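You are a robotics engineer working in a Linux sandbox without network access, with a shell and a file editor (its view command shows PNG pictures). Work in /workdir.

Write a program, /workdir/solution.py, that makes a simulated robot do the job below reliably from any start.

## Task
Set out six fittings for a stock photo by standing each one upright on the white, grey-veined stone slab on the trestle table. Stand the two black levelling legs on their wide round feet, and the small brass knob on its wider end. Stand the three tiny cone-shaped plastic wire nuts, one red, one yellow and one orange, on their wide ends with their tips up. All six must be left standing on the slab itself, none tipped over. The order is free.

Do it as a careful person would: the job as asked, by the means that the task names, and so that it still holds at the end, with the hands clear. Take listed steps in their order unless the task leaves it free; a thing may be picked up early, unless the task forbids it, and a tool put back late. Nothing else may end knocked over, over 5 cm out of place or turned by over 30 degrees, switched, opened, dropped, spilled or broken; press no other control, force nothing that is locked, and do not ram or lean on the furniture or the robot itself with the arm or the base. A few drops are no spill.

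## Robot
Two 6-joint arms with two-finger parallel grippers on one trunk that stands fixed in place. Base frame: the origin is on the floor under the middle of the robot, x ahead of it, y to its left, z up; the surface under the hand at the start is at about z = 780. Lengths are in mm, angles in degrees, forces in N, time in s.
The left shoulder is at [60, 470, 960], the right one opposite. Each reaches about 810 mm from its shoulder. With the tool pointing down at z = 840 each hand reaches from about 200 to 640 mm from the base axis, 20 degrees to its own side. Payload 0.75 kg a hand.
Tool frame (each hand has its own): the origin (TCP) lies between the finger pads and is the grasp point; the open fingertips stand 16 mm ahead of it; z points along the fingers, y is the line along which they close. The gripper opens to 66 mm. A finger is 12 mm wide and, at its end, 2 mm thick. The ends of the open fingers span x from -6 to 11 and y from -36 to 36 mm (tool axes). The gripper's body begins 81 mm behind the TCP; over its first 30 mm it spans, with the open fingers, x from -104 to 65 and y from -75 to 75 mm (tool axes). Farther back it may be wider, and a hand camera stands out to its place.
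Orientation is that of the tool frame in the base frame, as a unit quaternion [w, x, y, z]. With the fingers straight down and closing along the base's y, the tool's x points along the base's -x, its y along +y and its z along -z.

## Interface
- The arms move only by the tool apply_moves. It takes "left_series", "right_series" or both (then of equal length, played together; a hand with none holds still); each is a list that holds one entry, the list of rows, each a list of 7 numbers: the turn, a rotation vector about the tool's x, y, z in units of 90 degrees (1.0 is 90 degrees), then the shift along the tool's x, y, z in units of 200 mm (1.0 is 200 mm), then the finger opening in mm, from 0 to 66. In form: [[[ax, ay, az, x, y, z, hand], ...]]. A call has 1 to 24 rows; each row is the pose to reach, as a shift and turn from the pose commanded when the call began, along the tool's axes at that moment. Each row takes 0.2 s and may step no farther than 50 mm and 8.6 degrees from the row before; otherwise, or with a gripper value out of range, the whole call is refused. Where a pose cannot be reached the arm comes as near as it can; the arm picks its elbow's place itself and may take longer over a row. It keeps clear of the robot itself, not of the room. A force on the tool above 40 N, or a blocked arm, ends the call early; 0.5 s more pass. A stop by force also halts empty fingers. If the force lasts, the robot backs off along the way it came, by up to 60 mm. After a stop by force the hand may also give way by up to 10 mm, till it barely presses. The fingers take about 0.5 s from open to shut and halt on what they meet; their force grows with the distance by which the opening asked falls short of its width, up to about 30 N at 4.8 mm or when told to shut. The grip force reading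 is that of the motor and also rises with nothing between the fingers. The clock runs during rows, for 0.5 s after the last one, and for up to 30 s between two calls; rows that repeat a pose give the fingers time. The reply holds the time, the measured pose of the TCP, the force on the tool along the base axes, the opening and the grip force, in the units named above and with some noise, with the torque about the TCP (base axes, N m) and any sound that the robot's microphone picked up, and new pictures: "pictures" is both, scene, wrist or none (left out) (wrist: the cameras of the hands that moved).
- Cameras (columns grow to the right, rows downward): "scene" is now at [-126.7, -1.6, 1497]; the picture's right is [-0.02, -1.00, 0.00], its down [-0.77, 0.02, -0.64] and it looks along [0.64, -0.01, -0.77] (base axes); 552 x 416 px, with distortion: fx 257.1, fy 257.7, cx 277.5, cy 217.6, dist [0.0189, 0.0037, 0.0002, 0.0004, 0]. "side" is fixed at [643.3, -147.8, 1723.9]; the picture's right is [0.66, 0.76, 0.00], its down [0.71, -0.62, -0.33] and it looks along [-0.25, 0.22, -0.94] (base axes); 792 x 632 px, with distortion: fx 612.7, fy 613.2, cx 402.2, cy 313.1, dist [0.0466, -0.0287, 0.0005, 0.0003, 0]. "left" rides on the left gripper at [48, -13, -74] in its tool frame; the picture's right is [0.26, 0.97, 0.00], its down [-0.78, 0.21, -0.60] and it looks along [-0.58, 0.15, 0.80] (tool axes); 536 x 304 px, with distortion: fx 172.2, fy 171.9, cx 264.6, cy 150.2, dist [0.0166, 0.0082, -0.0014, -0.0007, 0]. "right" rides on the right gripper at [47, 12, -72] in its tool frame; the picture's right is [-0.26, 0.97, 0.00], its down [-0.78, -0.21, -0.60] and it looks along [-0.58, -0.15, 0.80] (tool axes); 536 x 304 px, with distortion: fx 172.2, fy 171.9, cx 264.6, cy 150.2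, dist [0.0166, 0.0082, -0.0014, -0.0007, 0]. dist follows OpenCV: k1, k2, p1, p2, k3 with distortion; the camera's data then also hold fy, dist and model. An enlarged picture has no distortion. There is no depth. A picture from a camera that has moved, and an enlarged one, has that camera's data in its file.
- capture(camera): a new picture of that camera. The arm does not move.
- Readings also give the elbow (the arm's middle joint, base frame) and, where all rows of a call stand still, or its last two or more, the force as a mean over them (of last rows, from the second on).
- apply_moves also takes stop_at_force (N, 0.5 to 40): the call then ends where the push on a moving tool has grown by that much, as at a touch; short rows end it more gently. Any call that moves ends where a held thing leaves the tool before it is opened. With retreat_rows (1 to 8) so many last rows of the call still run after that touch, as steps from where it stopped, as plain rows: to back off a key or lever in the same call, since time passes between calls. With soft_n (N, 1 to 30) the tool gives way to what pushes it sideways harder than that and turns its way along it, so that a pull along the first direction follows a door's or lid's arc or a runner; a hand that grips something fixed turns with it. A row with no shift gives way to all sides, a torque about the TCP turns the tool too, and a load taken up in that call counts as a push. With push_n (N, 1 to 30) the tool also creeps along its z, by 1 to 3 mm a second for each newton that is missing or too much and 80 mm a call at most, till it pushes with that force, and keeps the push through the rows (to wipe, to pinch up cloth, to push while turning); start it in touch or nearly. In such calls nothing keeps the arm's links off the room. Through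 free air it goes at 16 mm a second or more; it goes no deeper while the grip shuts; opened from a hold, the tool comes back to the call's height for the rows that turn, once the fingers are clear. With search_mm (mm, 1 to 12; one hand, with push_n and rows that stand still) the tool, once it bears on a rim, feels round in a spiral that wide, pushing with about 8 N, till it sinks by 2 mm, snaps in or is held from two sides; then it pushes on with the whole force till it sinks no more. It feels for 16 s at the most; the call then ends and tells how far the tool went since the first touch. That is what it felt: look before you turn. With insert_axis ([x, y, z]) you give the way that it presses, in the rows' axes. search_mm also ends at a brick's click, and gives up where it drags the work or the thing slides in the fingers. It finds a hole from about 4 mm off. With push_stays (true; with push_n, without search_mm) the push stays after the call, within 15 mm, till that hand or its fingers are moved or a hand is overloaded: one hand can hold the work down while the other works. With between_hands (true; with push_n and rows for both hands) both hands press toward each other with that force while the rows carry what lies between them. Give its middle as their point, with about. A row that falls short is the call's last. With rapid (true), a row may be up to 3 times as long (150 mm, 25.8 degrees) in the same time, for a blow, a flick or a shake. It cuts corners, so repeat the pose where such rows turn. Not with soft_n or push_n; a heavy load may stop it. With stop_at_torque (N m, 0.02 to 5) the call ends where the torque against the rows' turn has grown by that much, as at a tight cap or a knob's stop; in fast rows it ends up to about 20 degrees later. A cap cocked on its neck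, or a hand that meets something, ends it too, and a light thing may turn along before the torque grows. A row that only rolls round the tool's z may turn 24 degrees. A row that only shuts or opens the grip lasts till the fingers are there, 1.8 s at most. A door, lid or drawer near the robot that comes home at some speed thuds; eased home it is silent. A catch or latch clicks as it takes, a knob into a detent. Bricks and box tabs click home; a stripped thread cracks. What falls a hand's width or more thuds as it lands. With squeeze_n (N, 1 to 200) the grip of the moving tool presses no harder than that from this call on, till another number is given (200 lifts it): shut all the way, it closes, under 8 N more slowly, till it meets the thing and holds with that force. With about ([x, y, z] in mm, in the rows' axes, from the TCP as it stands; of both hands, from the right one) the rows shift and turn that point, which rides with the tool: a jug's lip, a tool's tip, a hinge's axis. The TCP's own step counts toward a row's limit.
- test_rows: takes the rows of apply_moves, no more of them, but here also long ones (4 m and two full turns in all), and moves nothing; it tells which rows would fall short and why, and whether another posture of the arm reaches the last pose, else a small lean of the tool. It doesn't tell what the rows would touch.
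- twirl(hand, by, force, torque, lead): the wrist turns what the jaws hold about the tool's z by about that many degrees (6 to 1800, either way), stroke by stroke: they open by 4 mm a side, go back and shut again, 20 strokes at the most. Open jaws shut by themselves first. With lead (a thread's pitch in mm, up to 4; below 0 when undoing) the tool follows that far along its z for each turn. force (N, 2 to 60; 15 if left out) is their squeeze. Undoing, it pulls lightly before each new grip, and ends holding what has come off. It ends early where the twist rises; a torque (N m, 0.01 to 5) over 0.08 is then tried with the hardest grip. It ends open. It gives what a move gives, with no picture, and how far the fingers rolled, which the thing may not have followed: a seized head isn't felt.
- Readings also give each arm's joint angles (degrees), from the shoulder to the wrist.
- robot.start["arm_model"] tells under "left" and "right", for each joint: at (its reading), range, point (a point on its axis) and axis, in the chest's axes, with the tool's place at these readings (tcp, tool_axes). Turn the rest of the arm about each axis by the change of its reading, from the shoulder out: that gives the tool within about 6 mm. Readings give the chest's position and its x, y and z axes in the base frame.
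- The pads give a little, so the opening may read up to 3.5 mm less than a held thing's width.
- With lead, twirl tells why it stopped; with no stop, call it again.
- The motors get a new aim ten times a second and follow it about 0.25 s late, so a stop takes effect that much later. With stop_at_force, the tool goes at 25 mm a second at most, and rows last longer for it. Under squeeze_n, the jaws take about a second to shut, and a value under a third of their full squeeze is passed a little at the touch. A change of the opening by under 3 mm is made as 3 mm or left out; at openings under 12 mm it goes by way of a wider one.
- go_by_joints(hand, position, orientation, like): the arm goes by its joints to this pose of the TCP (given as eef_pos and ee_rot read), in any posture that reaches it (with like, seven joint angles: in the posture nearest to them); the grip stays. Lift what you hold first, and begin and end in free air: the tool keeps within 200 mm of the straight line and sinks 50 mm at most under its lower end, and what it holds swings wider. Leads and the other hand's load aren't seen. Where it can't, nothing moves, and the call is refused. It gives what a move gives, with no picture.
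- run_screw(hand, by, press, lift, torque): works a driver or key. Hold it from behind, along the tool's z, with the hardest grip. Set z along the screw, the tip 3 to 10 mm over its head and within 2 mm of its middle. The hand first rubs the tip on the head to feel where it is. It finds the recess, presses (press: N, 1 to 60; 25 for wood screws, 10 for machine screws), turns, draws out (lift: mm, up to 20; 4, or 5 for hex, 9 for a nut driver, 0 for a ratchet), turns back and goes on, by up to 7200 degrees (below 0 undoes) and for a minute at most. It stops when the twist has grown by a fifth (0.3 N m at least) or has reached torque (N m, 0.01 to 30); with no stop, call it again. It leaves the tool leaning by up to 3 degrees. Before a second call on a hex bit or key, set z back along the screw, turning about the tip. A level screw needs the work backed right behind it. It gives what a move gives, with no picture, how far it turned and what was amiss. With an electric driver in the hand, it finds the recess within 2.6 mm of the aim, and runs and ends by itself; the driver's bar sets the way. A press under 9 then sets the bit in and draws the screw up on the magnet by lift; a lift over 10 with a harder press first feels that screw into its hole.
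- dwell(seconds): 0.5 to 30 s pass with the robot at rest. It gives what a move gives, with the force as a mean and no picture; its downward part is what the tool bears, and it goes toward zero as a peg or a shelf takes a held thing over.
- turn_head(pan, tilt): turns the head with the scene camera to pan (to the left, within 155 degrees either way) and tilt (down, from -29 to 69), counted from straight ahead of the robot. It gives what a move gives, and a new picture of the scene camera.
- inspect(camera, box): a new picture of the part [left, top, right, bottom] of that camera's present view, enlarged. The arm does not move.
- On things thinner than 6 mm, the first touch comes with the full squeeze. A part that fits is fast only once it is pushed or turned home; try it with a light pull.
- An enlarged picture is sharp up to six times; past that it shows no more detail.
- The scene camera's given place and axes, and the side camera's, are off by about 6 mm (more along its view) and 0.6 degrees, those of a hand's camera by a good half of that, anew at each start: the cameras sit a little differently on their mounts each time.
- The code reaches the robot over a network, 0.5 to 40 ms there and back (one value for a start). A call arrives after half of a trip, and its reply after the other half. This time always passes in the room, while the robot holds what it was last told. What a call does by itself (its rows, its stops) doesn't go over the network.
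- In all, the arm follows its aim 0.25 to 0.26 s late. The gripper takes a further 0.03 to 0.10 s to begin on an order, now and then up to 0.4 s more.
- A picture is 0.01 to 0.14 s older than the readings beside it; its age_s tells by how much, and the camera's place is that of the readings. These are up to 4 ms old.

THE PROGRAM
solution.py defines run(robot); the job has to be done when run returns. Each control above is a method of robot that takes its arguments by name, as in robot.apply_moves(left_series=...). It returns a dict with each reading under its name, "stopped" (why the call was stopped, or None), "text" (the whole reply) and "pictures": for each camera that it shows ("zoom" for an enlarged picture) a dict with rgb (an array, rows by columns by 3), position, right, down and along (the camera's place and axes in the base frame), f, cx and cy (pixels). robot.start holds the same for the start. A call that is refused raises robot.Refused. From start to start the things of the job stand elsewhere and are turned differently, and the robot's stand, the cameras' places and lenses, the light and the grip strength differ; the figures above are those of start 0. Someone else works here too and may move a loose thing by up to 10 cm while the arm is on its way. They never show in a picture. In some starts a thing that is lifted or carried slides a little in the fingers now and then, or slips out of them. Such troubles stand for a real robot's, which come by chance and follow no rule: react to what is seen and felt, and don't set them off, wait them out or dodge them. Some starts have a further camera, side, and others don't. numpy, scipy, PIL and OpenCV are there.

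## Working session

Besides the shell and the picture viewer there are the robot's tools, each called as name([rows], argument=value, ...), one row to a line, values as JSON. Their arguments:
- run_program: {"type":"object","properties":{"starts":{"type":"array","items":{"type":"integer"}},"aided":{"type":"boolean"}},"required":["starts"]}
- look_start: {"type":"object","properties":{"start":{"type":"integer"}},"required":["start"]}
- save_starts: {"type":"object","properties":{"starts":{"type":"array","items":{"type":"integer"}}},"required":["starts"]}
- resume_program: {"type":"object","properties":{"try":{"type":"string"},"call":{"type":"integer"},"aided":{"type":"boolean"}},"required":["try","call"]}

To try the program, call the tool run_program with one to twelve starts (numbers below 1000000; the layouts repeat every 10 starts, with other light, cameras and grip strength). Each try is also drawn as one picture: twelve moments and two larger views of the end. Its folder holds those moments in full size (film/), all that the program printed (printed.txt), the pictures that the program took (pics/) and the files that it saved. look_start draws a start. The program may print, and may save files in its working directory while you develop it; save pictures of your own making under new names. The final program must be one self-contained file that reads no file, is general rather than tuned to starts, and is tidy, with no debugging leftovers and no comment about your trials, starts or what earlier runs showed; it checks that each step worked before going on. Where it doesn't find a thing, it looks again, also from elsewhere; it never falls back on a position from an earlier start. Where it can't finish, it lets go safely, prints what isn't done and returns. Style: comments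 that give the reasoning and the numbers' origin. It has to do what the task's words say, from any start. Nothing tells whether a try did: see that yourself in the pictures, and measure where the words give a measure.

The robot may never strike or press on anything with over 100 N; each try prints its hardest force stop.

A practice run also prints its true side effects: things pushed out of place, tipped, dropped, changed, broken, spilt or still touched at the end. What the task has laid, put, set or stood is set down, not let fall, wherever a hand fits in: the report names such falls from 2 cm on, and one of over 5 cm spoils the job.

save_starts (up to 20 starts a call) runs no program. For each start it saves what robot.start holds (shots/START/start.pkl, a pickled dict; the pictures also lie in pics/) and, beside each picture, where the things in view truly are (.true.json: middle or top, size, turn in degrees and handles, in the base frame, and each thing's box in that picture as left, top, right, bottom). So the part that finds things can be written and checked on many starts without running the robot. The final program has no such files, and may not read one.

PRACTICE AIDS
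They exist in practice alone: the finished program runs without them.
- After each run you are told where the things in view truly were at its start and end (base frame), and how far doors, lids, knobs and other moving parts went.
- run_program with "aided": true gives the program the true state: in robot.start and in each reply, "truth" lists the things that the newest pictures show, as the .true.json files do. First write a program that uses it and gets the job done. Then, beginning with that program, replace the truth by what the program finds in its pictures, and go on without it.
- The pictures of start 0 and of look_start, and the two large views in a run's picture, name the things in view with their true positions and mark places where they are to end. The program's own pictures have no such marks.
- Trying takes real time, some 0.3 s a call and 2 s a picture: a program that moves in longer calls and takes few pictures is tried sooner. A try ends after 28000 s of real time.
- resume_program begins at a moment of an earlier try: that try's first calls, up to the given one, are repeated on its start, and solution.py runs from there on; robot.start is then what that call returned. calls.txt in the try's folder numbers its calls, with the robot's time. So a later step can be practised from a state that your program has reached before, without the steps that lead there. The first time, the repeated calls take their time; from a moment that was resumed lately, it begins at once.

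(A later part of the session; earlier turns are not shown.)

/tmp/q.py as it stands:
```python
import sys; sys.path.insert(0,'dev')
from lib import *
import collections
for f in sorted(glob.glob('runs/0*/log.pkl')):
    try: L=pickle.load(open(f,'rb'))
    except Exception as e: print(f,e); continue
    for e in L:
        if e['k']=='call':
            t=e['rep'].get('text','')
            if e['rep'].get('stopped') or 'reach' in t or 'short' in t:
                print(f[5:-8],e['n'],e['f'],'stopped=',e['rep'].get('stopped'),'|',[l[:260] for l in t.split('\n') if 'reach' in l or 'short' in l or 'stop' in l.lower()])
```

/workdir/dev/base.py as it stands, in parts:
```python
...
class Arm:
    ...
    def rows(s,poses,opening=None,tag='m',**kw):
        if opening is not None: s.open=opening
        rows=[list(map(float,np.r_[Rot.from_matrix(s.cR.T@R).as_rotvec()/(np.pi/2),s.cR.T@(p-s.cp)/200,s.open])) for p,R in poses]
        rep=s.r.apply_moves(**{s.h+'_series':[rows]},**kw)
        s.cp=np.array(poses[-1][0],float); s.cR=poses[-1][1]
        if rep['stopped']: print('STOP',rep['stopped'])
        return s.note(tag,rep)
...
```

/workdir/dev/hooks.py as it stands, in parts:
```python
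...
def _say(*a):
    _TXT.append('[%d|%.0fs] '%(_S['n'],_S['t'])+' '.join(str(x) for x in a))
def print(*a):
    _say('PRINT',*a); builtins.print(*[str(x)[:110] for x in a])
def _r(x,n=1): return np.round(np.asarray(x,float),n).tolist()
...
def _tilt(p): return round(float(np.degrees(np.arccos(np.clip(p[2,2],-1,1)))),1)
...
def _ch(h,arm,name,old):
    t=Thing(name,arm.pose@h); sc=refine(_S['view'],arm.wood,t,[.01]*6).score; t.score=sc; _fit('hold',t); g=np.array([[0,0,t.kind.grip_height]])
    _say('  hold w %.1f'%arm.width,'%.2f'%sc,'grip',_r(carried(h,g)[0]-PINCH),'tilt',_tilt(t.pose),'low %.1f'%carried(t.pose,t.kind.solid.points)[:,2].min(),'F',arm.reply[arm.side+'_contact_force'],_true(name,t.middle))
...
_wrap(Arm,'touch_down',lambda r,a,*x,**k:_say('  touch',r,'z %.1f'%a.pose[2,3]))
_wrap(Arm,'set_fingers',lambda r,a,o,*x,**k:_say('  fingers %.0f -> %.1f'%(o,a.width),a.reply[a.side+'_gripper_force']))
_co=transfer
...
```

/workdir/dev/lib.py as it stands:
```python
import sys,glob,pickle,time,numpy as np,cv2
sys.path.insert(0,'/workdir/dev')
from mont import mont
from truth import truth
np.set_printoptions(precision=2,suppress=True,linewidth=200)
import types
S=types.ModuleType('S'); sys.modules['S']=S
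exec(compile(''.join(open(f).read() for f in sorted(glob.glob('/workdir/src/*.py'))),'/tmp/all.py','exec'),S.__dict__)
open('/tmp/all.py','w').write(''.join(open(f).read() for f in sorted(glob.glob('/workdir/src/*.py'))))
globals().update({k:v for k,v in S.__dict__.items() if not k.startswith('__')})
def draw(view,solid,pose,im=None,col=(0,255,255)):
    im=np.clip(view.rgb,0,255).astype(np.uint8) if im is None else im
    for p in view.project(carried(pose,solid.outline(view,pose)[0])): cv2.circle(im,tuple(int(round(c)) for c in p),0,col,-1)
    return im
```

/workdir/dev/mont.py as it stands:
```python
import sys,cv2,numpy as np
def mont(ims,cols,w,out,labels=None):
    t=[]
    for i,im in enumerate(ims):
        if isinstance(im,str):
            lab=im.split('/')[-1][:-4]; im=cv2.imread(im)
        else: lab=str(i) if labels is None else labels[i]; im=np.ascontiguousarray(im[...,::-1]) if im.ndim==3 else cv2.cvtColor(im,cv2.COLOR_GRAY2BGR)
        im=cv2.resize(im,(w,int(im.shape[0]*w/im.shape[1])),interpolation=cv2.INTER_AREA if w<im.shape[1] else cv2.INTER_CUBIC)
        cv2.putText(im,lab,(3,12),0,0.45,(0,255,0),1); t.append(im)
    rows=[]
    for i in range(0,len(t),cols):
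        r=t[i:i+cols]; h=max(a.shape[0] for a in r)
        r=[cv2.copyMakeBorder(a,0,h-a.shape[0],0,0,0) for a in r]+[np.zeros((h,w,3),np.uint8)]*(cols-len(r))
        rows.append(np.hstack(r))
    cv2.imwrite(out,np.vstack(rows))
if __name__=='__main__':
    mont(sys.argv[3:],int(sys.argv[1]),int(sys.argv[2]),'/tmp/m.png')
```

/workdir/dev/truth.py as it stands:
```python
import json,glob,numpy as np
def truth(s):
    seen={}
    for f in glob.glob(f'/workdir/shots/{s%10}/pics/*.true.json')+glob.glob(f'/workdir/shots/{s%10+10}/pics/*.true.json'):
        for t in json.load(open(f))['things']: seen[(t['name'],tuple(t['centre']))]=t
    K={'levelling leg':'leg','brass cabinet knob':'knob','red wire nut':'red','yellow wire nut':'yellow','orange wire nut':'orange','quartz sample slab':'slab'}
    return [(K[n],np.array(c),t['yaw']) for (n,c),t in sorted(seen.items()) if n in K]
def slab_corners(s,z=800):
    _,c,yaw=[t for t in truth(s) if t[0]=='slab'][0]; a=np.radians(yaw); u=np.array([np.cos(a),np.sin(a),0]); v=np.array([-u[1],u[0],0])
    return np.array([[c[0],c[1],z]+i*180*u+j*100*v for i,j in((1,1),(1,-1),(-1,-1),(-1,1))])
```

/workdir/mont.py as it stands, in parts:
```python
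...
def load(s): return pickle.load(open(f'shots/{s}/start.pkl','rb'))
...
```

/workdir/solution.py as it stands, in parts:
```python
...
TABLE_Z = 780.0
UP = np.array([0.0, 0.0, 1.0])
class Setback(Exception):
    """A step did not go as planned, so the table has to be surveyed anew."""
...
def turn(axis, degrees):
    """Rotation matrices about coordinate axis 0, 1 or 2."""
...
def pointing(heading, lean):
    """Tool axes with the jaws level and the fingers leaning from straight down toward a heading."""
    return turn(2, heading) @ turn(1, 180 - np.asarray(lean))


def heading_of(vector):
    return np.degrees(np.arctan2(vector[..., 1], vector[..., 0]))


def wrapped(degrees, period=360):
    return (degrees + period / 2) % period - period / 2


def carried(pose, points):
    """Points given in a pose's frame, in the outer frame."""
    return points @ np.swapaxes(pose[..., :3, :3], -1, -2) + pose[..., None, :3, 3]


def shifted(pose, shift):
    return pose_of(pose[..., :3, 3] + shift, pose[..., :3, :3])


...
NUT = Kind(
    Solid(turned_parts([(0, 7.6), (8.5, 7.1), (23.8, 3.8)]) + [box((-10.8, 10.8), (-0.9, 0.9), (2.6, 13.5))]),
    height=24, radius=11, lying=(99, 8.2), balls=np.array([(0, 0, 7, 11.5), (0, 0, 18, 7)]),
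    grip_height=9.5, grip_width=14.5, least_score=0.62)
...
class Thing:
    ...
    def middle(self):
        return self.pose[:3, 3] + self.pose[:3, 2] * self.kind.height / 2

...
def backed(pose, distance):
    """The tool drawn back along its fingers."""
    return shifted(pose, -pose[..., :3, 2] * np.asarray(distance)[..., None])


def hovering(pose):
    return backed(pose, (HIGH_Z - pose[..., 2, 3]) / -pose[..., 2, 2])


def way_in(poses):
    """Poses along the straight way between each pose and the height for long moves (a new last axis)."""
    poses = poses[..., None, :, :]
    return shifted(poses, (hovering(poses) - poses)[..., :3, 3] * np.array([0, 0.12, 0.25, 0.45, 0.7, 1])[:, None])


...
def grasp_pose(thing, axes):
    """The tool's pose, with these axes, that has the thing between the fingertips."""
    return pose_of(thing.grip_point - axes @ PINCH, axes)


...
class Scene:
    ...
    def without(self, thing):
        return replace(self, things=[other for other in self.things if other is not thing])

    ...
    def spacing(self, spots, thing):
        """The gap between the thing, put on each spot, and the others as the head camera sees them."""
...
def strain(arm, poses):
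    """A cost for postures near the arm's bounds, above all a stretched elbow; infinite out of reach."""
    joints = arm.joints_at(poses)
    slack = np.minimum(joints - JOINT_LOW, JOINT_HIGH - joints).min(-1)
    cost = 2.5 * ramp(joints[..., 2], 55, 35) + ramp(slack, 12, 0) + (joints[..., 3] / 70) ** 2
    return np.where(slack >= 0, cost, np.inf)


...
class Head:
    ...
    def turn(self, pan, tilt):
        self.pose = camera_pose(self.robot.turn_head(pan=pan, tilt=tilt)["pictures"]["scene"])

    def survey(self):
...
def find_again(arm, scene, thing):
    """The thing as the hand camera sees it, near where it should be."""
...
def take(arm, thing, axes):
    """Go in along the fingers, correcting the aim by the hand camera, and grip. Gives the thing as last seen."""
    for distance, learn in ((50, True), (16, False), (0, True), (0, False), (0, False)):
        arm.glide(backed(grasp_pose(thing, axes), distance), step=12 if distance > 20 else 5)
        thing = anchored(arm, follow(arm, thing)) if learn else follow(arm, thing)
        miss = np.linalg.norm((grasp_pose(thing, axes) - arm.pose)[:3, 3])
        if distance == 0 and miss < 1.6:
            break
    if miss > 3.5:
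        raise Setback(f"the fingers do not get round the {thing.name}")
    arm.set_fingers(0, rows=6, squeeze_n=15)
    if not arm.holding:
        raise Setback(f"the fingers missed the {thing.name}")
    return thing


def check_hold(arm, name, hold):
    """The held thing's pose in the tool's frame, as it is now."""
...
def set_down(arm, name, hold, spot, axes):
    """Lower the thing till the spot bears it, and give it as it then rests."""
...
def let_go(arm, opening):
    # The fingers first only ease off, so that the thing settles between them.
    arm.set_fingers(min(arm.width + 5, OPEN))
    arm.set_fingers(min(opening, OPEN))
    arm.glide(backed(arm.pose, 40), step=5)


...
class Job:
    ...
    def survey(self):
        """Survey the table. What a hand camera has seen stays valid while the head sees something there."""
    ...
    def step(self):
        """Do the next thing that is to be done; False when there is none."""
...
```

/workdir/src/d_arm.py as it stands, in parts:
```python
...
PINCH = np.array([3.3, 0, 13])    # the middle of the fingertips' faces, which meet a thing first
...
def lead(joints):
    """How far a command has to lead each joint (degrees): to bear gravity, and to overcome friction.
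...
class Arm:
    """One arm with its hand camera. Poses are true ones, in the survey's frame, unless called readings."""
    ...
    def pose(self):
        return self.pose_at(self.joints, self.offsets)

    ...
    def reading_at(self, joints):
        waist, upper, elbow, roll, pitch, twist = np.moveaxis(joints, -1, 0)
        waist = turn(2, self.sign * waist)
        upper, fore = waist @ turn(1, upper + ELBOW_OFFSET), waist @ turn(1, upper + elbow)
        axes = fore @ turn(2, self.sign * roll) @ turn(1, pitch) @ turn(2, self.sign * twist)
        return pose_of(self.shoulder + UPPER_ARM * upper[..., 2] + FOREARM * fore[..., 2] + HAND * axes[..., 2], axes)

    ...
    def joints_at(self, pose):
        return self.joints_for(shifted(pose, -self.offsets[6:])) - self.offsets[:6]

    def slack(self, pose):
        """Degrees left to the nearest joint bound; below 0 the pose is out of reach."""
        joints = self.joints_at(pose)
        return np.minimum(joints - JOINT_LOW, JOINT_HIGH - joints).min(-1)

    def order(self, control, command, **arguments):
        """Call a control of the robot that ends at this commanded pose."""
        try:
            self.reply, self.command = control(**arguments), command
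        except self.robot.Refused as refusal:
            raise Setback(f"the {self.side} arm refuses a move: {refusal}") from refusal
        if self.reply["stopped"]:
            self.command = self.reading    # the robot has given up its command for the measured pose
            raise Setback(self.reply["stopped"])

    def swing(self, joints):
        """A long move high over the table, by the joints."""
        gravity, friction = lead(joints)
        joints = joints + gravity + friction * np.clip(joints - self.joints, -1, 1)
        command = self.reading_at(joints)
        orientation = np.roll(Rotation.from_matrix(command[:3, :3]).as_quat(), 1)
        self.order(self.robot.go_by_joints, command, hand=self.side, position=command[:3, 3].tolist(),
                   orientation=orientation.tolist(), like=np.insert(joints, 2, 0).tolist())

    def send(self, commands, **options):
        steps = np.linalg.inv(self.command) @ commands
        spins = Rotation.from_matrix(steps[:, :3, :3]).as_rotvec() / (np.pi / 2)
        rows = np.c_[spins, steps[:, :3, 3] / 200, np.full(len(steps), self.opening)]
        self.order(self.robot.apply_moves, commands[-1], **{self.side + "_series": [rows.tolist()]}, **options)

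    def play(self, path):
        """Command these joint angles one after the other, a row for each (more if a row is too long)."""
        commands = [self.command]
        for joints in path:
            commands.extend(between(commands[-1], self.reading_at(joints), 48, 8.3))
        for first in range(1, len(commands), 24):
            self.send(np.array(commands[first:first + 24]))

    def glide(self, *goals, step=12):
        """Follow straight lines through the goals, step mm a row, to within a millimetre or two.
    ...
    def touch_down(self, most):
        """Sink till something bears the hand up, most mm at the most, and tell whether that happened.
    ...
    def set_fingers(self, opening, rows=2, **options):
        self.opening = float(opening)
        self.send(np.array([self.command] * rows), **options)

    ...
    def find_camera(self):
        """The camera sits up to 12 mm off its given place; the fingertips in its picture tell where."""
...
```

```bash
cd /workdir && sed -i "s/if e\['k'\]=='call'/if isinstance(e,dict) and e.get('k')=='call'/" /tmp/q.py && python3 /tmp/q.py 2>&1 | cut -c1-420 | head -60
```

```text
009_start1 87 apply_moves stopped= stopped in row 4 (left hand): the held thing left the tool; the commanded pose is now the measured one | ['stopped in row 4 (left hand): the held thing left the tool; the commanded pose is now the measured one']
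009_start2 279 apply_moves stopped= stopped in row 4 (left hand): the held thing left the tool; the commanded pose is now the measured one | ['stopped in row 4 (left hand): the held thing left the tool; the commanded pose is now the measured one']
009_start3 190 apply_moves stopped= stopped in row 5 (left hand): the held thing left the tool; the commanded pose is now the measured one | ['stopped in row 5 (left hand): the held thing left the tool; the commanded pose is now the measured one']
009_start3 316 apply_moves stopped= stopped in row 3 (left hand): the held thing left the tool; the commanded pose is now the measured one | ['stopped in row 3 (left hand): the held thing left the tool; the commanded pose is now the measured one']
009_start5 170 apply_moves stopped= stopped in row 5 (left hand): the held thing left the tool; the commanded pose is now the measured one | ['stopped in row 5 (left hand): the held thing left the tool; the commanded pose is now the measured one']
015_start0 51 apply_moves stopped= stopped in row 5 (left hand): the held thing left the tool; the commanded pose is now the measured one | ['stopped in row 5 (left hand): the held thing left the tool; the commanded pose is now the measured one']
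015_start0 82 apply_moves stopped= None | ["left hand out of reach, approached as far as the arm can: row 1 (row 1: the arm can't take that pose from this posture; short by 7.0 mm and 2.0 degrees)"]
015_start0 84 apply_moves stopped= None | ["left hand out of reach, approached as far as the arm can: row 1 (row 1: the arm can't take that pose from this posture; short by 8.0 mm and 6.0 degrees)"]
015_start0 86 apply_moves stopped= None | ["left hand out of reach, approached as far as the arm can: row 1 (row 1: the arm can't take that pose from this posture; short by 6.0 mm and 6.0 degrees)"]
015_start0 88 apply_moves stopped= None | ["left hand out of reach, approached as far as the arm can: row 1 (row 1: the arm can't take that pose from this posture; short by 9.0 mm and 7.0 degrees)"]
015_start0 90 apply_moves stopped= None | ['left hand out of reach, approached as far as the arm can: row 4 (row 4: joint 6 at its end (1 is at the shoulder); short by 9.0 mm and 6.0 degrees)']
015_start0 92 apply_moves stopped= None | ['left hand out of reach, approached as far as the arm can: row 1 (row 1: joint 6 at its end (1 is at the shoulder); short by 8.0 mm and 4.0 degrees)']
015_start0 95 apply_moves stopped= None | ['left hand out of reach, approached as far as the arm can: row 3 (row 3: joint 6 at its end (1 is at the shoulder); short by 11.0 mm and 5.0 degrees)']
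015_start0 97 apply_moves stopped= None | ['left hand out of reach, approached as far as the arm can: row 1 (row 1: joint 6 at its end (1 is at the shoulder); short by 2.0 mm and 4.0 degrees)']
015_start3 217 apply_moves stopped= None | ["right hand out of reach, approached as far as the arm can: row 5 (row 5: the arm can't take that pose from this posture; short by 3.0 mm and 2.0 degrees)"]
```

```bash
cd /workdir && cat > /tmp/q.py <<'E'
import sys; sys.path.insert(0,'dev')
from lib import *
class R: start=pickle.load(open('/workdir/shots/0/start.pkl','rb'))
print([ (j['range']) for j in R.start['arm_model']['left']['joints']] if 'joints' in R.start['arm_model']['left'] else R.start['arm_model']['left'])
for run,a,b in (('015_start0',46,96),('009_start1',84,93)):
  L=pickle.load(open(f'runs/{run}/log.pkl','rb'))
  for e in L:
    if e['k']=='call' and a<=e['n']<=b:
        r=e['rep']; kw=e['kw']; rows=np.array(kw.get('left_series',[[[0]*7]])[0])
        print(e['n'],e['f'],len(rows),(rows[-1]*[90,90,90,200,200,200,1]).round(1),r['t'],r['left_eef_pos'],r['left_joint angles'],r['left_gripper_width'],'STOP' if r['stopped'] else '')
E
python3 /tmp/q.py 2>&1 | cut -c1-250; sed -n 1,60p runs/015_start0/log.txt | cut -c1-200
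```

```text
{'at': [41.25, 10.5, 0.0, 85.8, 0.07, 84.53, 41.17], 'range': [[-175.0, 175.0], [-104.0, 70.0], [0.0, 0.0], [2.0, 178.0], [-175.0, 175.0], [-105.0, 126.0], [-175.0, 175.0]], 'point': [[60.0, 470.0, -48.0], [60.0, 470.0, 0.0], [60.0, 470.0, 0.0], [145
47 apply_moves 6 [ 0.  -0.   0.   0.4 -0.5 16.1 38. ] 38.1 [463.0, 128.7, 804.9] [40.6, 39.8, 0.0, 80.2, -1.3, 51.2, 7.4] 37.9 
49 apply_moves 9 [-0. -0. -0.  0.  0.  0.  0.] 42.5 [463.9, 129.1, 805.5] [40.6, 39.7, 0.0, 80.2, -1.6, 51.1, 7.6] 9.9 
51 apply_moves 7 [ -0.2  -0.3  -0.4  -6.1   0.4 -30.2   0. ] 44.7 [464.0, 129.3, 834.1] [40.6, 37.0, 0.0, 79.1, -1.5, 55.0, 7.5] 0.0 STOP
52 apply_moves 7 [  0.2  -2.   -0.2  -7.6  -0.  -64.6   0. ] 46.6 [460.1, 131.0, 895.7] [40.8, 30.7, 0.0, 77.7, -1.5, 61.4, 7.5] 0.0 
53 apply_moves 2 [ 0. -0.  0.  0.  0.  0. 38.] 47.7 [460.1, 130.8, 895.8] [40.8, 30.7, 0.0, 77.7, -1.5, 61.4, 7.5] 37.9 
54 apply_moves 6 [  0.2 -15.4  -0.1  29.7  -1.   12.2  38. ] 49.5 [439.4, 145.2, 879.0] [42.0, 20.2, 0.0, 102.6, -7.1, 31.3, 13.7] 37.9 
56 apply_moves 5 [ 0.  -0.   0.  -1.9  0.2 19.9 38. ] 51.2 [446.4, 140.7, 861.9] [41.8, 23.4, 0.0, 101.1, -7.0, 30.0, 13.6] 37.9 
58 apply_moves 11 [ 0.  -0.1  0.   0.5 -0.1 33.2 38. ] 53.9 [456.3, 132.8, 830.9] [41.7, 28.8, 0.0, 98.8, -7.6, 27.0, 13.9] 37.9 
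60 apply_moves 8 [ 0.  -0.   0.   0.1 -0.1 16.  38. ] 56.1 [462.3, 128.1, 817.4] [41.6, 31.4, 0.0, 97.3, -7.6, 25.7, 14.0] 37.9 
62 apply_moves 5 [ 0.  -0.  -0.   0.1 -0.3  0.6 38. ] 57.7 [463.5, 128.1, 815.2] [41.6, 31.9, 0.0, 97.1, -7.9, 25.6, 14.2] 37.9 
64 apply_moves 5 [-0.  -0.   0.  -0.   0.3 -0.  38. ] 59.3 [463.5, 127.2, 815.3] [41.6, 31.9, 0.0, 97.1, -7.7, 25.4, 14.1] 37.9 
66 apply_moves 7 [  0.1  -1.3  -0.2  -7.1  -0.9 -57.2  38. ] 61.3 [448.0, 138.2, 871.4] [41.9, 22.4, 0.0, 101.3, -7.2, 29.2, 14.0] 37.9 
67 apply_moves 2 [-0.  0.  0.  0. -0.  0. 38.] 62.2 [448.0, 138.1, 871.6] [41.9, 22.3, 0.0, 101.3, -7.3, 29.2, 14.0] 37.9 
68 apply_moves 6 [  0.3 -13.7  -0.   32.8  -1.7 -10.5  38. ] 64.0 [420.3, 154.9, 867.9] [43.8, 15.7, 0.0, 120.2, -66.1, 6.8, 73.8] 37.9 
70 apply_moves 5 [ 0.   0.1 -0.   0.4 -0.1 20.  38. ] 65.7 [428.6, 148.5, 850.5] [43.4, 19.6, 0.0, 118.0, -73.2, 5.9, 80.9] 37.9 
72 apply_moves 11 [ 0.   0.1 -0.  -0.7  0.6 33.  38. ] 68.5 [447.9, 135.8, 825.1] [42.9, 26.2, 0.0, 113.0, -88.0, 5.4, 95.5] 37.9 
74 apply_moves 7 [-0.   0.  -0.   0.2 -0.4 16.  38. ] 70.5 [455.8, 129.8, 812.6] [42.8, 29.3, 0.0, 110.6, -95.1, 5.6, 102.4] 37.9 
76 apply_moves 4 [-0.  -0.   0.  -0.1  0.2  0.6 38. ] 71.8 [457.9, 129.6, 813.0] [42.6, 29.4, 0.0, 110.3, -95.3, 5.5, 102.8] 37.9 
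78 apply_moves 5 [-0.   0.  -0.   0.2 -0.1  0.  38. ] 73.5 [456.4, 129.2, 812.7] [42.8, 29.4, 0.0, 110.3, -92.3, 5.5, 99.7] 37.9 
80 apply_moves 7 [  0.2  -1.   -0.3  -7.   -1.5 -55.5  38. ] 75.5 [431.0, 145.5, 861.2] [43.7, 18.6, 0.0, 117.6, -73.4, 6.4, 81.4] 37.9 
81 apply_moves 2 [ 0.  0. -0.  0.  0.  0. 38.] 76.5 [431.1, 145.4, 861.4] [43.7, 18.6, 0.0, 117.6, -73.9, 6.4, 81.9] 37.9 
82 apply_moves 11 [ -1.   31.8   0.3 -41.8   4.3   1.2  38. ] 77.3 [428.9, 145.9, 859.4] [43.6, 18.6, 0.0, 117.5, -62.5, 6.4, 70.4] 37.9 
84 apply_moves 14 [ 0.  -0.   0.   0.2 -0.3 19.7 38. ] 78.4 [431.8, 145.0, 861.9] [43.6, 18.6, 0.0, 117.4, -71.7, 6.4, 79.7] 37.9 
86 apply_moves 16 [ 0.  -0.   0.   0.4  0.  33.  38. ] 79.2 [433.9, 143.9, 864.2] [43.6, 18.6, 0.0, 117.6, -83.5, 6.3, 92.0] 37.9 
88 apply_moves 19 [ 0.  -0.   0.   0.3 -0.2 15.9 38. ] 80.0 [433.2, 144.7, 863.0] [43.6, 18.6, 0.0, 118.4, -98.1, 6.3, 106.8] 37.9 
90 apply_moves 19 [ 0.  -0.  -0.  -0.  -0.1  0.1 38. ] 81.8 [395.2, 163.6, 886.4] [48.4, 18.8, 0.0, 138.8, -162.2, 50.6, 175.3] 37.9 
92 apply_moves 24 [  0.4 -15.5  -0.5  21.4  -2.7 -13.4  38. ] 82.5 [388.5, 165.2, 885.7] [49.7, 20.8, 0.0, 140.4, -161.5, 57.7, 175.3] 37.9 
93 apply_moves 8 [ -0.4  15.5   0.5 -14.5   0.5  20.3  38. ] 84.7 [407.6, 154.7, 878.8] [47.3, 15.3, 0.0, 131.1, -152.1, 26.6, 162.5] 37.9 
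95 apply_moves 12 [   0.1  -48.5   -0.7   88.9   -7.7 -110.7   38. ] 85.8 [370.9, 173.2, 893.1] [52.5, 21.1, 0.0, 144.3, -158.8, 66.1, 175.3] 37.9 
96 apply_moves 2 [-0. -0. -0.  0. -0.  0. 38.] 86.8 [370.5, 173.4, 892.9] [52.5, 21.1, 0.0, 144.4, -158.8, 66.3, 175.3] 37.9 
84 apply_moves 6 [-0.  -0.  -0.  -1.5 -0.6 16.3 38.5] 86.8 [419.8, 75.7, 800.6] [42.6, 47.9, 0.0, 66.2, 14.6, 68.0, -102.3] 38.0 
86 apply_moves 6 [ 0. -0.  0.  0. -0.  0.  0.] 90.0 [420.3, 75.0, 801.6] [42.6, 47.8, 0.0, 66.0, 14.6, 68.0, -102.2] 9.9 
87 apply_moves 9 [ -0.2   0.    0.1  -8.9   1.2 -36.2   0. ] 91.7 [421.2, 75.1, 821.3] [42.6, 46.3, 0.0, 65.1, 14.2, 70.5, -101.7] 0.0 STOP
88 apply_moves 13 [  -2.1    0.4    0.4    2.     1.9 -145.5    0. ] 94.9 [449.0, 98.5, 955.6] [38.8, 40.0, 0.0, 50.3, 13.1, 90.4, -100.3] 0.0 
89 go_by_joints 1 [0 0 0 0 0 0 0] 96.9 [419.7, 534.0, 1106.2] [-10.0, -14.3, 0.0, 100.1, -0.1, 69.8, -0.1] 0.0 
[13|5s] SURVEY slab [611.0, 77.0] ora(424,-62)0.95 lev(429,260)0.95 lev(635,374)0.94 yel(432,15)0.92 red(460,127)0.91 bra(523,-196)0.87
[16|12s] ALIGN left [0.1, 0.1, 0.1, 0.4, 0.5, -0.3, 0.9, -1.1, -0.2] mount [0.3, 3.1, 3.2] 1.0
[25|14s] SURVEY slab [611.0, 77.0] lev(429,260)0.95 ora(424,-62)0.95 lev(635,374)0.94 yel(432,15)0.91 red(460,127)0.91 bra(523,-196)0.87
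[28|20s] ALIGN right [0.1, 0.1, 0.2, -1.9, 1.2, -1.2, 0.6, 0.7, -0.3] mount [-0.4, 3.0, -10.7] 0.97
[37|22s] SURVEY slab [611.0, 77.0] lev(429,260)0.95 ora(424,-62)0.95 lev(635,374)0.94 yel(432,15)0.92 red(460,127)0.92 bra(523,-196)0.88
[39|30s]   fingers 38 -> 37.9 0.0
[40|30s]   again red raw [-0.1, 2.0, 0.5] [-0.2, 1.0, 0.7] 0.96 tilt 0.2 TRUE [463.0, 133.0, 792.0] yaw 146.0 tilt 0 z [780.0, 804.0]
[42|32s]   again red raw [-0.6, -0.4, -0.1] [-0.6, -0.4, -0.1] 0.96 tilt 0.2 TRUE [463.0, 133.0, 792.0] yaw 146.0 tilt 0 z [780.0, 804.0]
[44|34s]   follow [-0.1, 0.0, 0.3] 0.97 miss [0.2, -0.1, 50.4] z 780.9 wing -89
[46|36s]   follow [-0.3, -0.3, -0.2] 0.95 miss [2.2, 0.0, 15.3] z 780.7 wing -88
[48|38s]   follow [0.1, 0.0, -0.4] 0.94 miss [0.9, 0.7, 0.5] z 780.3 wing -89
[49|42s]   fingers 0 -> 9.9 11.9
[50|42s]   hold w 9.9 0.96 grip [-0.2, -0.1, 1.0] tilt 0.4 low 780.5 F [4.8, -4.3, -1.0] TRUE [465.0, 132.0, 792.0] yaw 146.0 tilt 0 z [780.0, 804.0]
[51|45s] STOPPED stopped in row 5 (left hand): the held thing left the tool; the commanded pose is now the measured one
[51|45s] EXP sq 5 lean 8 FAIL stopped in row 5 (left hand): the held thing left the tool; the commanded pose is now the measured one
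[53|48s]   fingers 38 -> 37.9 0.1
[55|50s]   again red raw [1.8, -0.9, 0.7] [1.8, -0.9, 0.7] 0.96 tilt 0.1 TRUE [465.0, 132.0, 792.0] yaw 146.0 tilt 0 z [780.0, 804.0]
[57|51s]   follow [-0.3, 0.1, 0.1] 0.97 miss [8.6, -0.3, 58.3] z 781.1 wing -89
[59|54s]   follow [0.0, -0.2, -0.3] 0.97 miss [6.7, 0.4, 25.3] z 780.8 wing -89
[61|56s]   follow [-0.0, -0.4, -0.6] 0.96 miss [8.0, 0.8, 10.4] z 780.2 wing -89
[63|58s]   follow [0.2, 0.2, 0.0] 0.96 miss [7.8, 0.4, 8.0] z 780.3 wing -89
[65|59s]   follow [-0.2, -0.1, 0.1] 0.96 miss [8.5, 0.9, 7.7] z 780.3 wing -89
[65|59s] EXP sq 5 lean 24 FAIL the fingers do not get round the red wire nut
[67|62s]   fingers 38 -> 37.9 0.1
[69|64s]   again red raw [-0.0, -0.3, -0.4] [-0.0, -0.3, -0.4] 0.97 tilt 0.2 TRUE [465.0, 132.0, 792.0] yaw 146.0 tilt 0 z [780.0, 804.0]
[71|66s]   follow [0.2, -0.0, 0.8] 0.98 miss [6.2, 1.3, 56.1] z 781.3 wing -88
[73|68s]   follow [-0.5, -0.5, -0.3] 0.97 miss [8.0, 0.2, 22.0] z 781.0 wing -87
[75|70s]   follow [0.5, -0.1, -0.4] 0.94 miss [7.4, 0.9, 6.6] z 780.6 wing -86
[77|72s]   follow [-0.1, -0.0, -0.1] 0.94 miss [9.2, -0.1, 5.7] z 780.5 wing -86
[79|74s]   follow [-0.1, -0.1, 0.0] 0.95 miss [8.1, 0.9, 6.2] z 780.5 wing -85
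[79|74s] EXP sq 5 lean 40 FAIL the fingers do not get round the red wire nut
[81|76s]   fingers 38 -> 37.9 0.1
[83|77s]   again red raw [-0.1, -0.3, 0.1] [-0.1, -0.3, 0.1] 0.97 tilt 0.1 TRUE [465.0, 132.0, 792.0] yaw 146.0 tilt 0 z [780.0, 804.0]
[85|78s]   follow [0.1, 0.1, 0.8] 0.98 miss [18.9, 2.2, 61.0] z 781.5 wing -89
[87|79s]   follow [-0.1, -0.1, 0.0] 0.98 miss [24.2, 2.1, 60.5] z 781.5 wing 89
[89|80s]   follow [-0.0, -0.1, -0.0] 0.98 miss [24.3, 1.9, 60.0] z 781.5 wing 89
[91|82s]   follow [-2.5, -0.9, -2.6] 0.62 miss [69.6, 8.2, 84.7] z 778.9 wing -89
[94|85s]   follow [1.0, 0.0, 2.8] 0.96 miss [42.8, 5.5, 81.4] z 781.7 wing 88
[94|85s] EXP sq 9 lean 8 FAIL the fingers do not get round the red wire nut
[96|87s]   fingers 38 -> 37.9 0.0
[98|88s] EXP sq 9 lean 24 FAIL the red wire nut is not where it was
```

```bash
cd /workdir && python3 - <<'E'
import re
p='src/d_arm.py'; s=open(p).read()
old=s[s.index('    def order(self'):s.index('    def play(self')]
new='''    def order(self, control, command, **arguments):
        """Call a control of the robot that ends at this commanded pose. Tells why it did not get there, if so."""
        try:
            self.reply, self.command = control(**arguments), command
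        except self.robot.Refused as refusal:
            raise Setback(f"the {self.side} arm refuses a move: {refusal}") from refusal
        trouble = self.reply["stopped"] or ("out of reach" in self.reply["text"] and f"the {self.side} arm falls short")
        if trouble:    # the robot has dropped the command; this is the nearest guess at what it holds now
            self.command = self.reading_at(self.joints + lead(self.joints)[0])
        return trouble

    def swing(self, joints):
        """A move by the joints, for long ways high over the table."""
        gravity, friction = lead(joints)
        joints = joints + gravity + friction * np.clip(joints - self.joints, -1, 1)
        command = self.reading_at(joints)
        orientation = np.roll(Rotation.from_matrix(command[:3, :3]).as_quat(), 1)
        trouble = self.order(self.robot.go_by_joints, command, hand=self.side, position=command[:3, 3].tolist(),
                             orientation=orientation.tolist(), like=np.insert(joints, 2, 0).tolist())
        if trouble:
            raise Setback(trouble)

    def send(self, commands, **options):
        steps = np.linalg.inv(self.command) @ commands
        spins = Rotation.from_matrix(steps[:, :3, :3]).as_rotvec() / (np.pi / 2)
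        rows = np.c_[spins, steps[:, :3, 3] / 200, np.full(len(steps), self.opening)]
        trouble = self.order(self.robot.apply_moves, commands[-1], **{self.side + "_series": [rows.tolist()]}, **options)
        if trouble:
            self.swing(self.joints)    # rows count from the command, and only this call sets that outright
            raise Setback(trouble)

'''
s=s.replace(old,new); open(p,'w').write(s)
E
cat > dev/exp_grip.py <<'E'

def _run(robot):
    job=Job(robot); rng=np.random.default_rng(int(robot.start['left_eef_pos'][0]*10))
    for arm in job.arms: arm.find_camera()
    job.head.turn(0,48); job.step(); job.step(); job.survey()
    cands=[(float(max(min(strain(a,grasp_pose(t,pointing(heading_of(t.middle-a.shoulder),l))),50) for l in (8,36)))-job.scene.without(t).spacing(t.middle[None],t)[0]/100,k,a.side) for k,t in enumerate(job.scene.things) if t.kind is NUT for a in job.arms]
    _,k,side=min(cands); t=job.scene.things[k]; arm=[a for a in job.arms if a.side==side][0]; sc=job.scene.without(t)
    H=float(heading_of(t.middle-arm.shoulder)); sf=Arm.set_fingers; home=np.r_[t.middle[:2],TABLE_Z]
    arm.swing(arm.joints_at(hovering(grasp_pose(t,pointing(H,20))))); arm.set_fingers(38); t=find_again(arm,sc,t)
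    todo=[(sq,lean,gh) for sq in (8,15,30) for lean in (8,20,34) for gh in (7,9.5,12)]
    for i in rng.permutation(len(todo)):
            sq,lean,gh=todo[i]; object.__setattr__(NUT,'grip_height',gh)
            def f(self,o,rows=2,**kw):
                if 'squeeze_n' in kw: kw['squeeze_n']=sq; rows=7
                return sf(self,o,rows,**kw)
            Arm.set_fingers=f; wing=0
            try:
                h=H+np.clip(wrapped(float(heading_of(t.pose[:3,0]))-H,180),-70,70)+rng.uniform(-15,15); ax=pointing(h,lean)
                if arm.slack(way_in(grasp_pose(t,ax))[:3]).min()<0: _say('EXP skip'); continue
                arm.glide(backed(grasp_pose(t,ax),70)); t=find_again(arm,sc,replace(t,surveyed=None)); t=take(arm,t,ax); w0=arm.width; F=arm.reply[side+'_gripper_force']
                hold=np.linalg.inv(arm.pose)@t.pose; g=np.array([[0,0,gh]]); g0=carried(hold,g)[0]; wing=wrapped(heading_of(t.pose[:3,0])-heading_of(arm.pose[:3,1]),180)
                p=arm.pose
                arm.glide(shifted(p,25*UP),step=6); arm.glide(shifted(p,25*UP-50*turn(2,H)[:,0]),shifted(p,25*UP)); hold=check_hold(arm,t.name,hold); g2=carried(hold,g)[0]
                _say('EXP sq',sq,'lean',lean,'gh',gh,'wing %d'%wing,'w',w0,arm.width,'F',F,'at',_r(g0-PINCH),'carry',_r(g2-g0),'tilt',_tilt(arm.pose@hold))
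                t=set_down(arm,t.name,hold,home,pointing(H,lean)); let_go(arm,38)
            except Setback as s:
                _say('EXP sq',sq,'lean',lean,'gh',gh,'wing %d'%wing,'FAIL',str(s)[:50])
                try:
                    if arm.holding: arm.touch_down(60); let_go(arm,38)
                    else: arm.glide(backed(arm.pose,50)); arm.set_fingers(38)
                except Setback: return
                if 'not where' in str(s) or not t.upright: return
E
cat src/*.py dev/hooks.py dev/exp_grip.py > solution.py; python3 -c "import solution"
```

```text
(no output)
```

run_program(starts=[0,1,5], aided=true)

```text
start 0: the program ran to its end; ended at 334 s after 303 calls; force stops 0; side effects: none; picture: runs/016_start0/film.png
truly, at the start (base frame, mm): levelling leg middle [432.0, 266.0, 825.0], turned 84.0 degrees; quartz sample slab middle [613.0, 82.0, 790.0], turned -83.0 degrees; levelling leg middle [638.0, 380.0, 825.0], turned -98.0 degrees; brass cabinet knob middle [525.0, -192.0, 794.0], turned -102.0 degrees; red wire nut middle [463.0, 133.0, 792.0], turned 146.0 degrees; yellow wire nut middle [435.0, 20.0, 792.0], turned -162.0 degrees; orange wire nut middle [427.0, -58.0, 792.0], turned 23.0 degrees; magazine slide middle [390.0, 569.0, 816.0], slid to 0.0 (shut 0.0, open 125.0); safety nose middle [519.0, 536.0, 810.0], slid to -0.0 (shut 0.0, open 6.0); strip of brads middle [419.0, 570.0, 810.0], turned 90.0 degrees; magazine catch middle [324.0, 581.0, 816.0], turned to -0.0 degrees (shut 0.0, open 90.0); nailer magazine middle [410.0, 569.0, 795.0], slid to -0.0 (shut 0.0, open 0.0)
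truly, at the end (base frame, mm): levelling leg middle [432.0, 266.0, 825.0], turned 84.0 degrees; quartz sample slab middle [613.0, 82.0, 790.0], turned -83.0 degrees; levelling leg middle [638.0, 380.0, 825.0], turned -98.0 degrees; brass cabinet knob middle [525.0, -192.0, 794.0], turned -102.0 degrees; red wire nut middle [463.0, 133.0, 792.0], turned 146.0 degrees; yellow wire nut middle [465.0, 37.0, 785.0], turned 164.0 degrees; orange wire nut middle [427.0, -58.0, 792.0], turned 23.0 degrees; orbit sander battery latch middle [874.0, 121.0, 898.0], turned to 0.0 degrees (shut 0.0, open 22.0)
truly, parts that move: magazine slide slides from 0 (shut) to 125 (open) mm: 0 at the start, 0 to 0 on the way, 0 at the end; safety nose slides from 0 (shut) to 6 (open) mm: -0 at the start, -0 to -0 on the way, -0 at the end; magazine catch turns from 0 (shut) to 90 (open) degrees: -0 at the start, -0 to -0 on the way, -0 at the end; nailer magazine slides from 0 (shut) to 0 (open) mm: -0 at the start, -0 to -0 on the way, -0 at the end; air coupler lock sleeve turns from 0 (shut) to 60 (open) degrees: 0 at the start, 0 to 0 on the way, 0 at the end; nailer trigger slides from 0 (shut) to 6 (open) mm: -0 at the start, -0 to -0 on the way, -0 at the end; orbit sander battery latch turns from 0 (shut) to 22 (open) degrees: 0 at the start, 0 to 0 on the way, 0 at the end

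start 1: the program ran to its end; ended at 31 s after 40 calls; force stops 0; side effects: none; picture: runs/016_start1/film.png
truly, at the start (base frame, mm): levelling leg middle [341.0, 26.0, 825.0], turned -173.0 degrees; quartz sample slab middle [577.0, 62.0, 790.0], turned 89.0 degrees; levelling leg middle [369.0, 323.0, 825.0], turned 177.0 degrees; brass cabinet knob middle [436.0, -55.0, 794.0], turned 159.0 degrees; red wire nut middle [418.0, 73.0, 792.0], turned 20.0 degrees; yellow wire nut middle [340.0, -115.0, 792.0], turned -130.0 degrees; orange wire nut middle [384.0, -179.0, 792.0], turned -46.0 degrees; magazine slide middle [390.0, 519.0, 816.0], slid to 0.0 (shut 0.0, open 125.0); magazine catch middle [324.0, 531.0, 816.0], turned to -0.0 degrees (shut 0.0, open 90.0); nailer magazine middle [409.0, 519.0, 795.0], slid to -0.0 (shut 0.0, open 0.0); spare strip of brads middle [634.0, 350.0, 782.0], turned -180.0 degrees
truly, at the end (base frame, mm): levelling leg middle [341.0, 26.0, 825.0], turned -173.0 degrees; quartz sample slab middle [577.0, 62.0, 790.0], turned 89.0 degrees; levelling leg middle [369.0, 323.0, 825.0], turned 177.0 degrees; brass cabinet knob middle [436.0, -55.0, 794.0], turned 159.0 degrees; red wire nut middle [418.0, 73.0, 792.0], turned 20.0 degrees; yellow wire nut middle [340.0, -115.0, 792.0], turned -130.0 degrees; orange wire nut middle [384.0, -179.0, 792.0], turned -46.0 degrees
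truly, parts that move: magazine slide slides from 0 (shut) to 125 (open) mm: 0 at the start, 0 to 0 on the way, 0 at the end; magazine catch turns from 0 (shut) to 90 (open) degrees: -0 at the start, -0 to -0 on the way, -0 at the end; nailer magazine slides from 0 (shut) to 0 (open) mm: -0 at the start, -0 to -0 on the way, -0 at the end; air coupler lock sleeve turns from 0 (shut) to 60 (open) degrees: 0 at the start, 0 to 0 on the way, 0 at the end; nailer trigger slides from 0 (shut) to 6 (open) mm: -0 at the start, -0 to -0 on the way, -0 at the end; safety nose slides from 0 (shut) to 6 (open) mm: -0 at the start, -0 to -0 on the way, -0 at the end

start 5: the program ran to its end; ended at 698 s after 641 calls; force stops 0; side effects: wire parts nut o3 on the floor; picture: runs/016_start5/film.png
truly, at the start (base frame, mm): levelling leg middle [493.0, 318.0, 825.0], turned 101.0 degrees; quartz sample slab middle [640.0, 182.0, 790.0], turned 90.0 degrees; levelling leg middle [349.0, 380.0, 825.0], turned 102.0 degrees; brass cabinet knob middle [505.0, -103.0, 794.0], turned -12.0 degrees; red wire nut middle [369.0, 233.0, 792.0], turned -111.0 degrees; yellow wire nut middle [356.0, 26.0, 792.0], turned -132.0 degrees; orange wire nut middle [311.0, 62.0, 792.0], turned -49.0 degrees; magazine slide middle [390.0, 619.0, 816.0], slid to 0.0 (shut 0.0, open 125.0); magazine catch middle [324.0, 631.0, 816.0], turned to -0.0 degrees (shut 0.0, open 90.0); nailer magazine middle [410.0, 619.0, 795.0], slid to -0.0 (shut 0.0, open 0.0); safety nose middle [519.0, 586.0, 810.0], slid to -0.0 (shut 0.0, open 6.0)
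truly, at the end (base frame, mm): levelling leg middle [493.0, 318.0, 825.0], turned 101.0 degrees; quartz sample slab middle [640.0, 182.0, 790.0], turned 90.0 degrees; levelling leg middle [349.0, 380.0, 825.0], turned 102.0 degrees; brass cabinet knob middle [505.0, -103.0, 794.0], turned -12.0 degrees; red wire nut middle [369.0, 233.0, 792.0], turned -111.0 degrees; yellow wire nut middle [356.0, 26.0, 792.0], turned -132.0 degrees; orange wire nut middle [538.0, 42.0, 12.0], turned -161.0 degrees; magazine slide middle [390.0, 619.0, 816.0], slid to 0.0 (shut 0.0, open 125.0); safety nose middle [519.0, 586.0, 810.0], slid to -0.0 (shut 0.0, open 6.0); magazine catch middle [324.0, 631.0, 816.0], turned to -0.0 degrees (shut 0.0, open 90.0); nailer magazine middle [410.0, 619.0, 795.0], slid to -0.0 (shut 0.0, open 0.0); air hose coupler middle [348.0, 750.0, 854.0], turned -90.0 degrees; air coupler lock sleeve middle [348.0, 750.0, 853.0], turned to 0.0 degrees (shut 0.0, open 60.0); nailer trigger middle [466.0, 710.0, 809.0], slid to -0.0 (shut 0.0, open 6.0); brad nailer middle [439.0, 688.0, 808.0], turned -90.0 degrees; spare strip of brads middle [700.0, 482.0, 782.0], turned -180.0 degrees
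truly, parts that move: magazine slide slides from 0 (shut) to 125 (open) mm: 0 at the start, 0 to 0 on the way, 0 at the end; magazine catch turns from 0 (shut) to 90 (open) degrees: -0 at the start, -0 to -0 on the way, -0 at the end; nailer magazine slides from 0 (shut) to 0 (open) mm: -0 at the start, -0 to -0 on the way, -0 at the end; safety nose slides from 0 (shut) to 6 (open) mm: -0 at the start, -0 to -0 on the way, -0 at the end; air coupler lock sleeve turns from 0 (shut) to 60 (open) degrees: 0 at the start, 0 to 0 on the way, 0 at the end; nailer trigger slides from 0 (shut) to 6 (open) mm: -0 at the start, -0 to -0 on the way, -0 at the end
```

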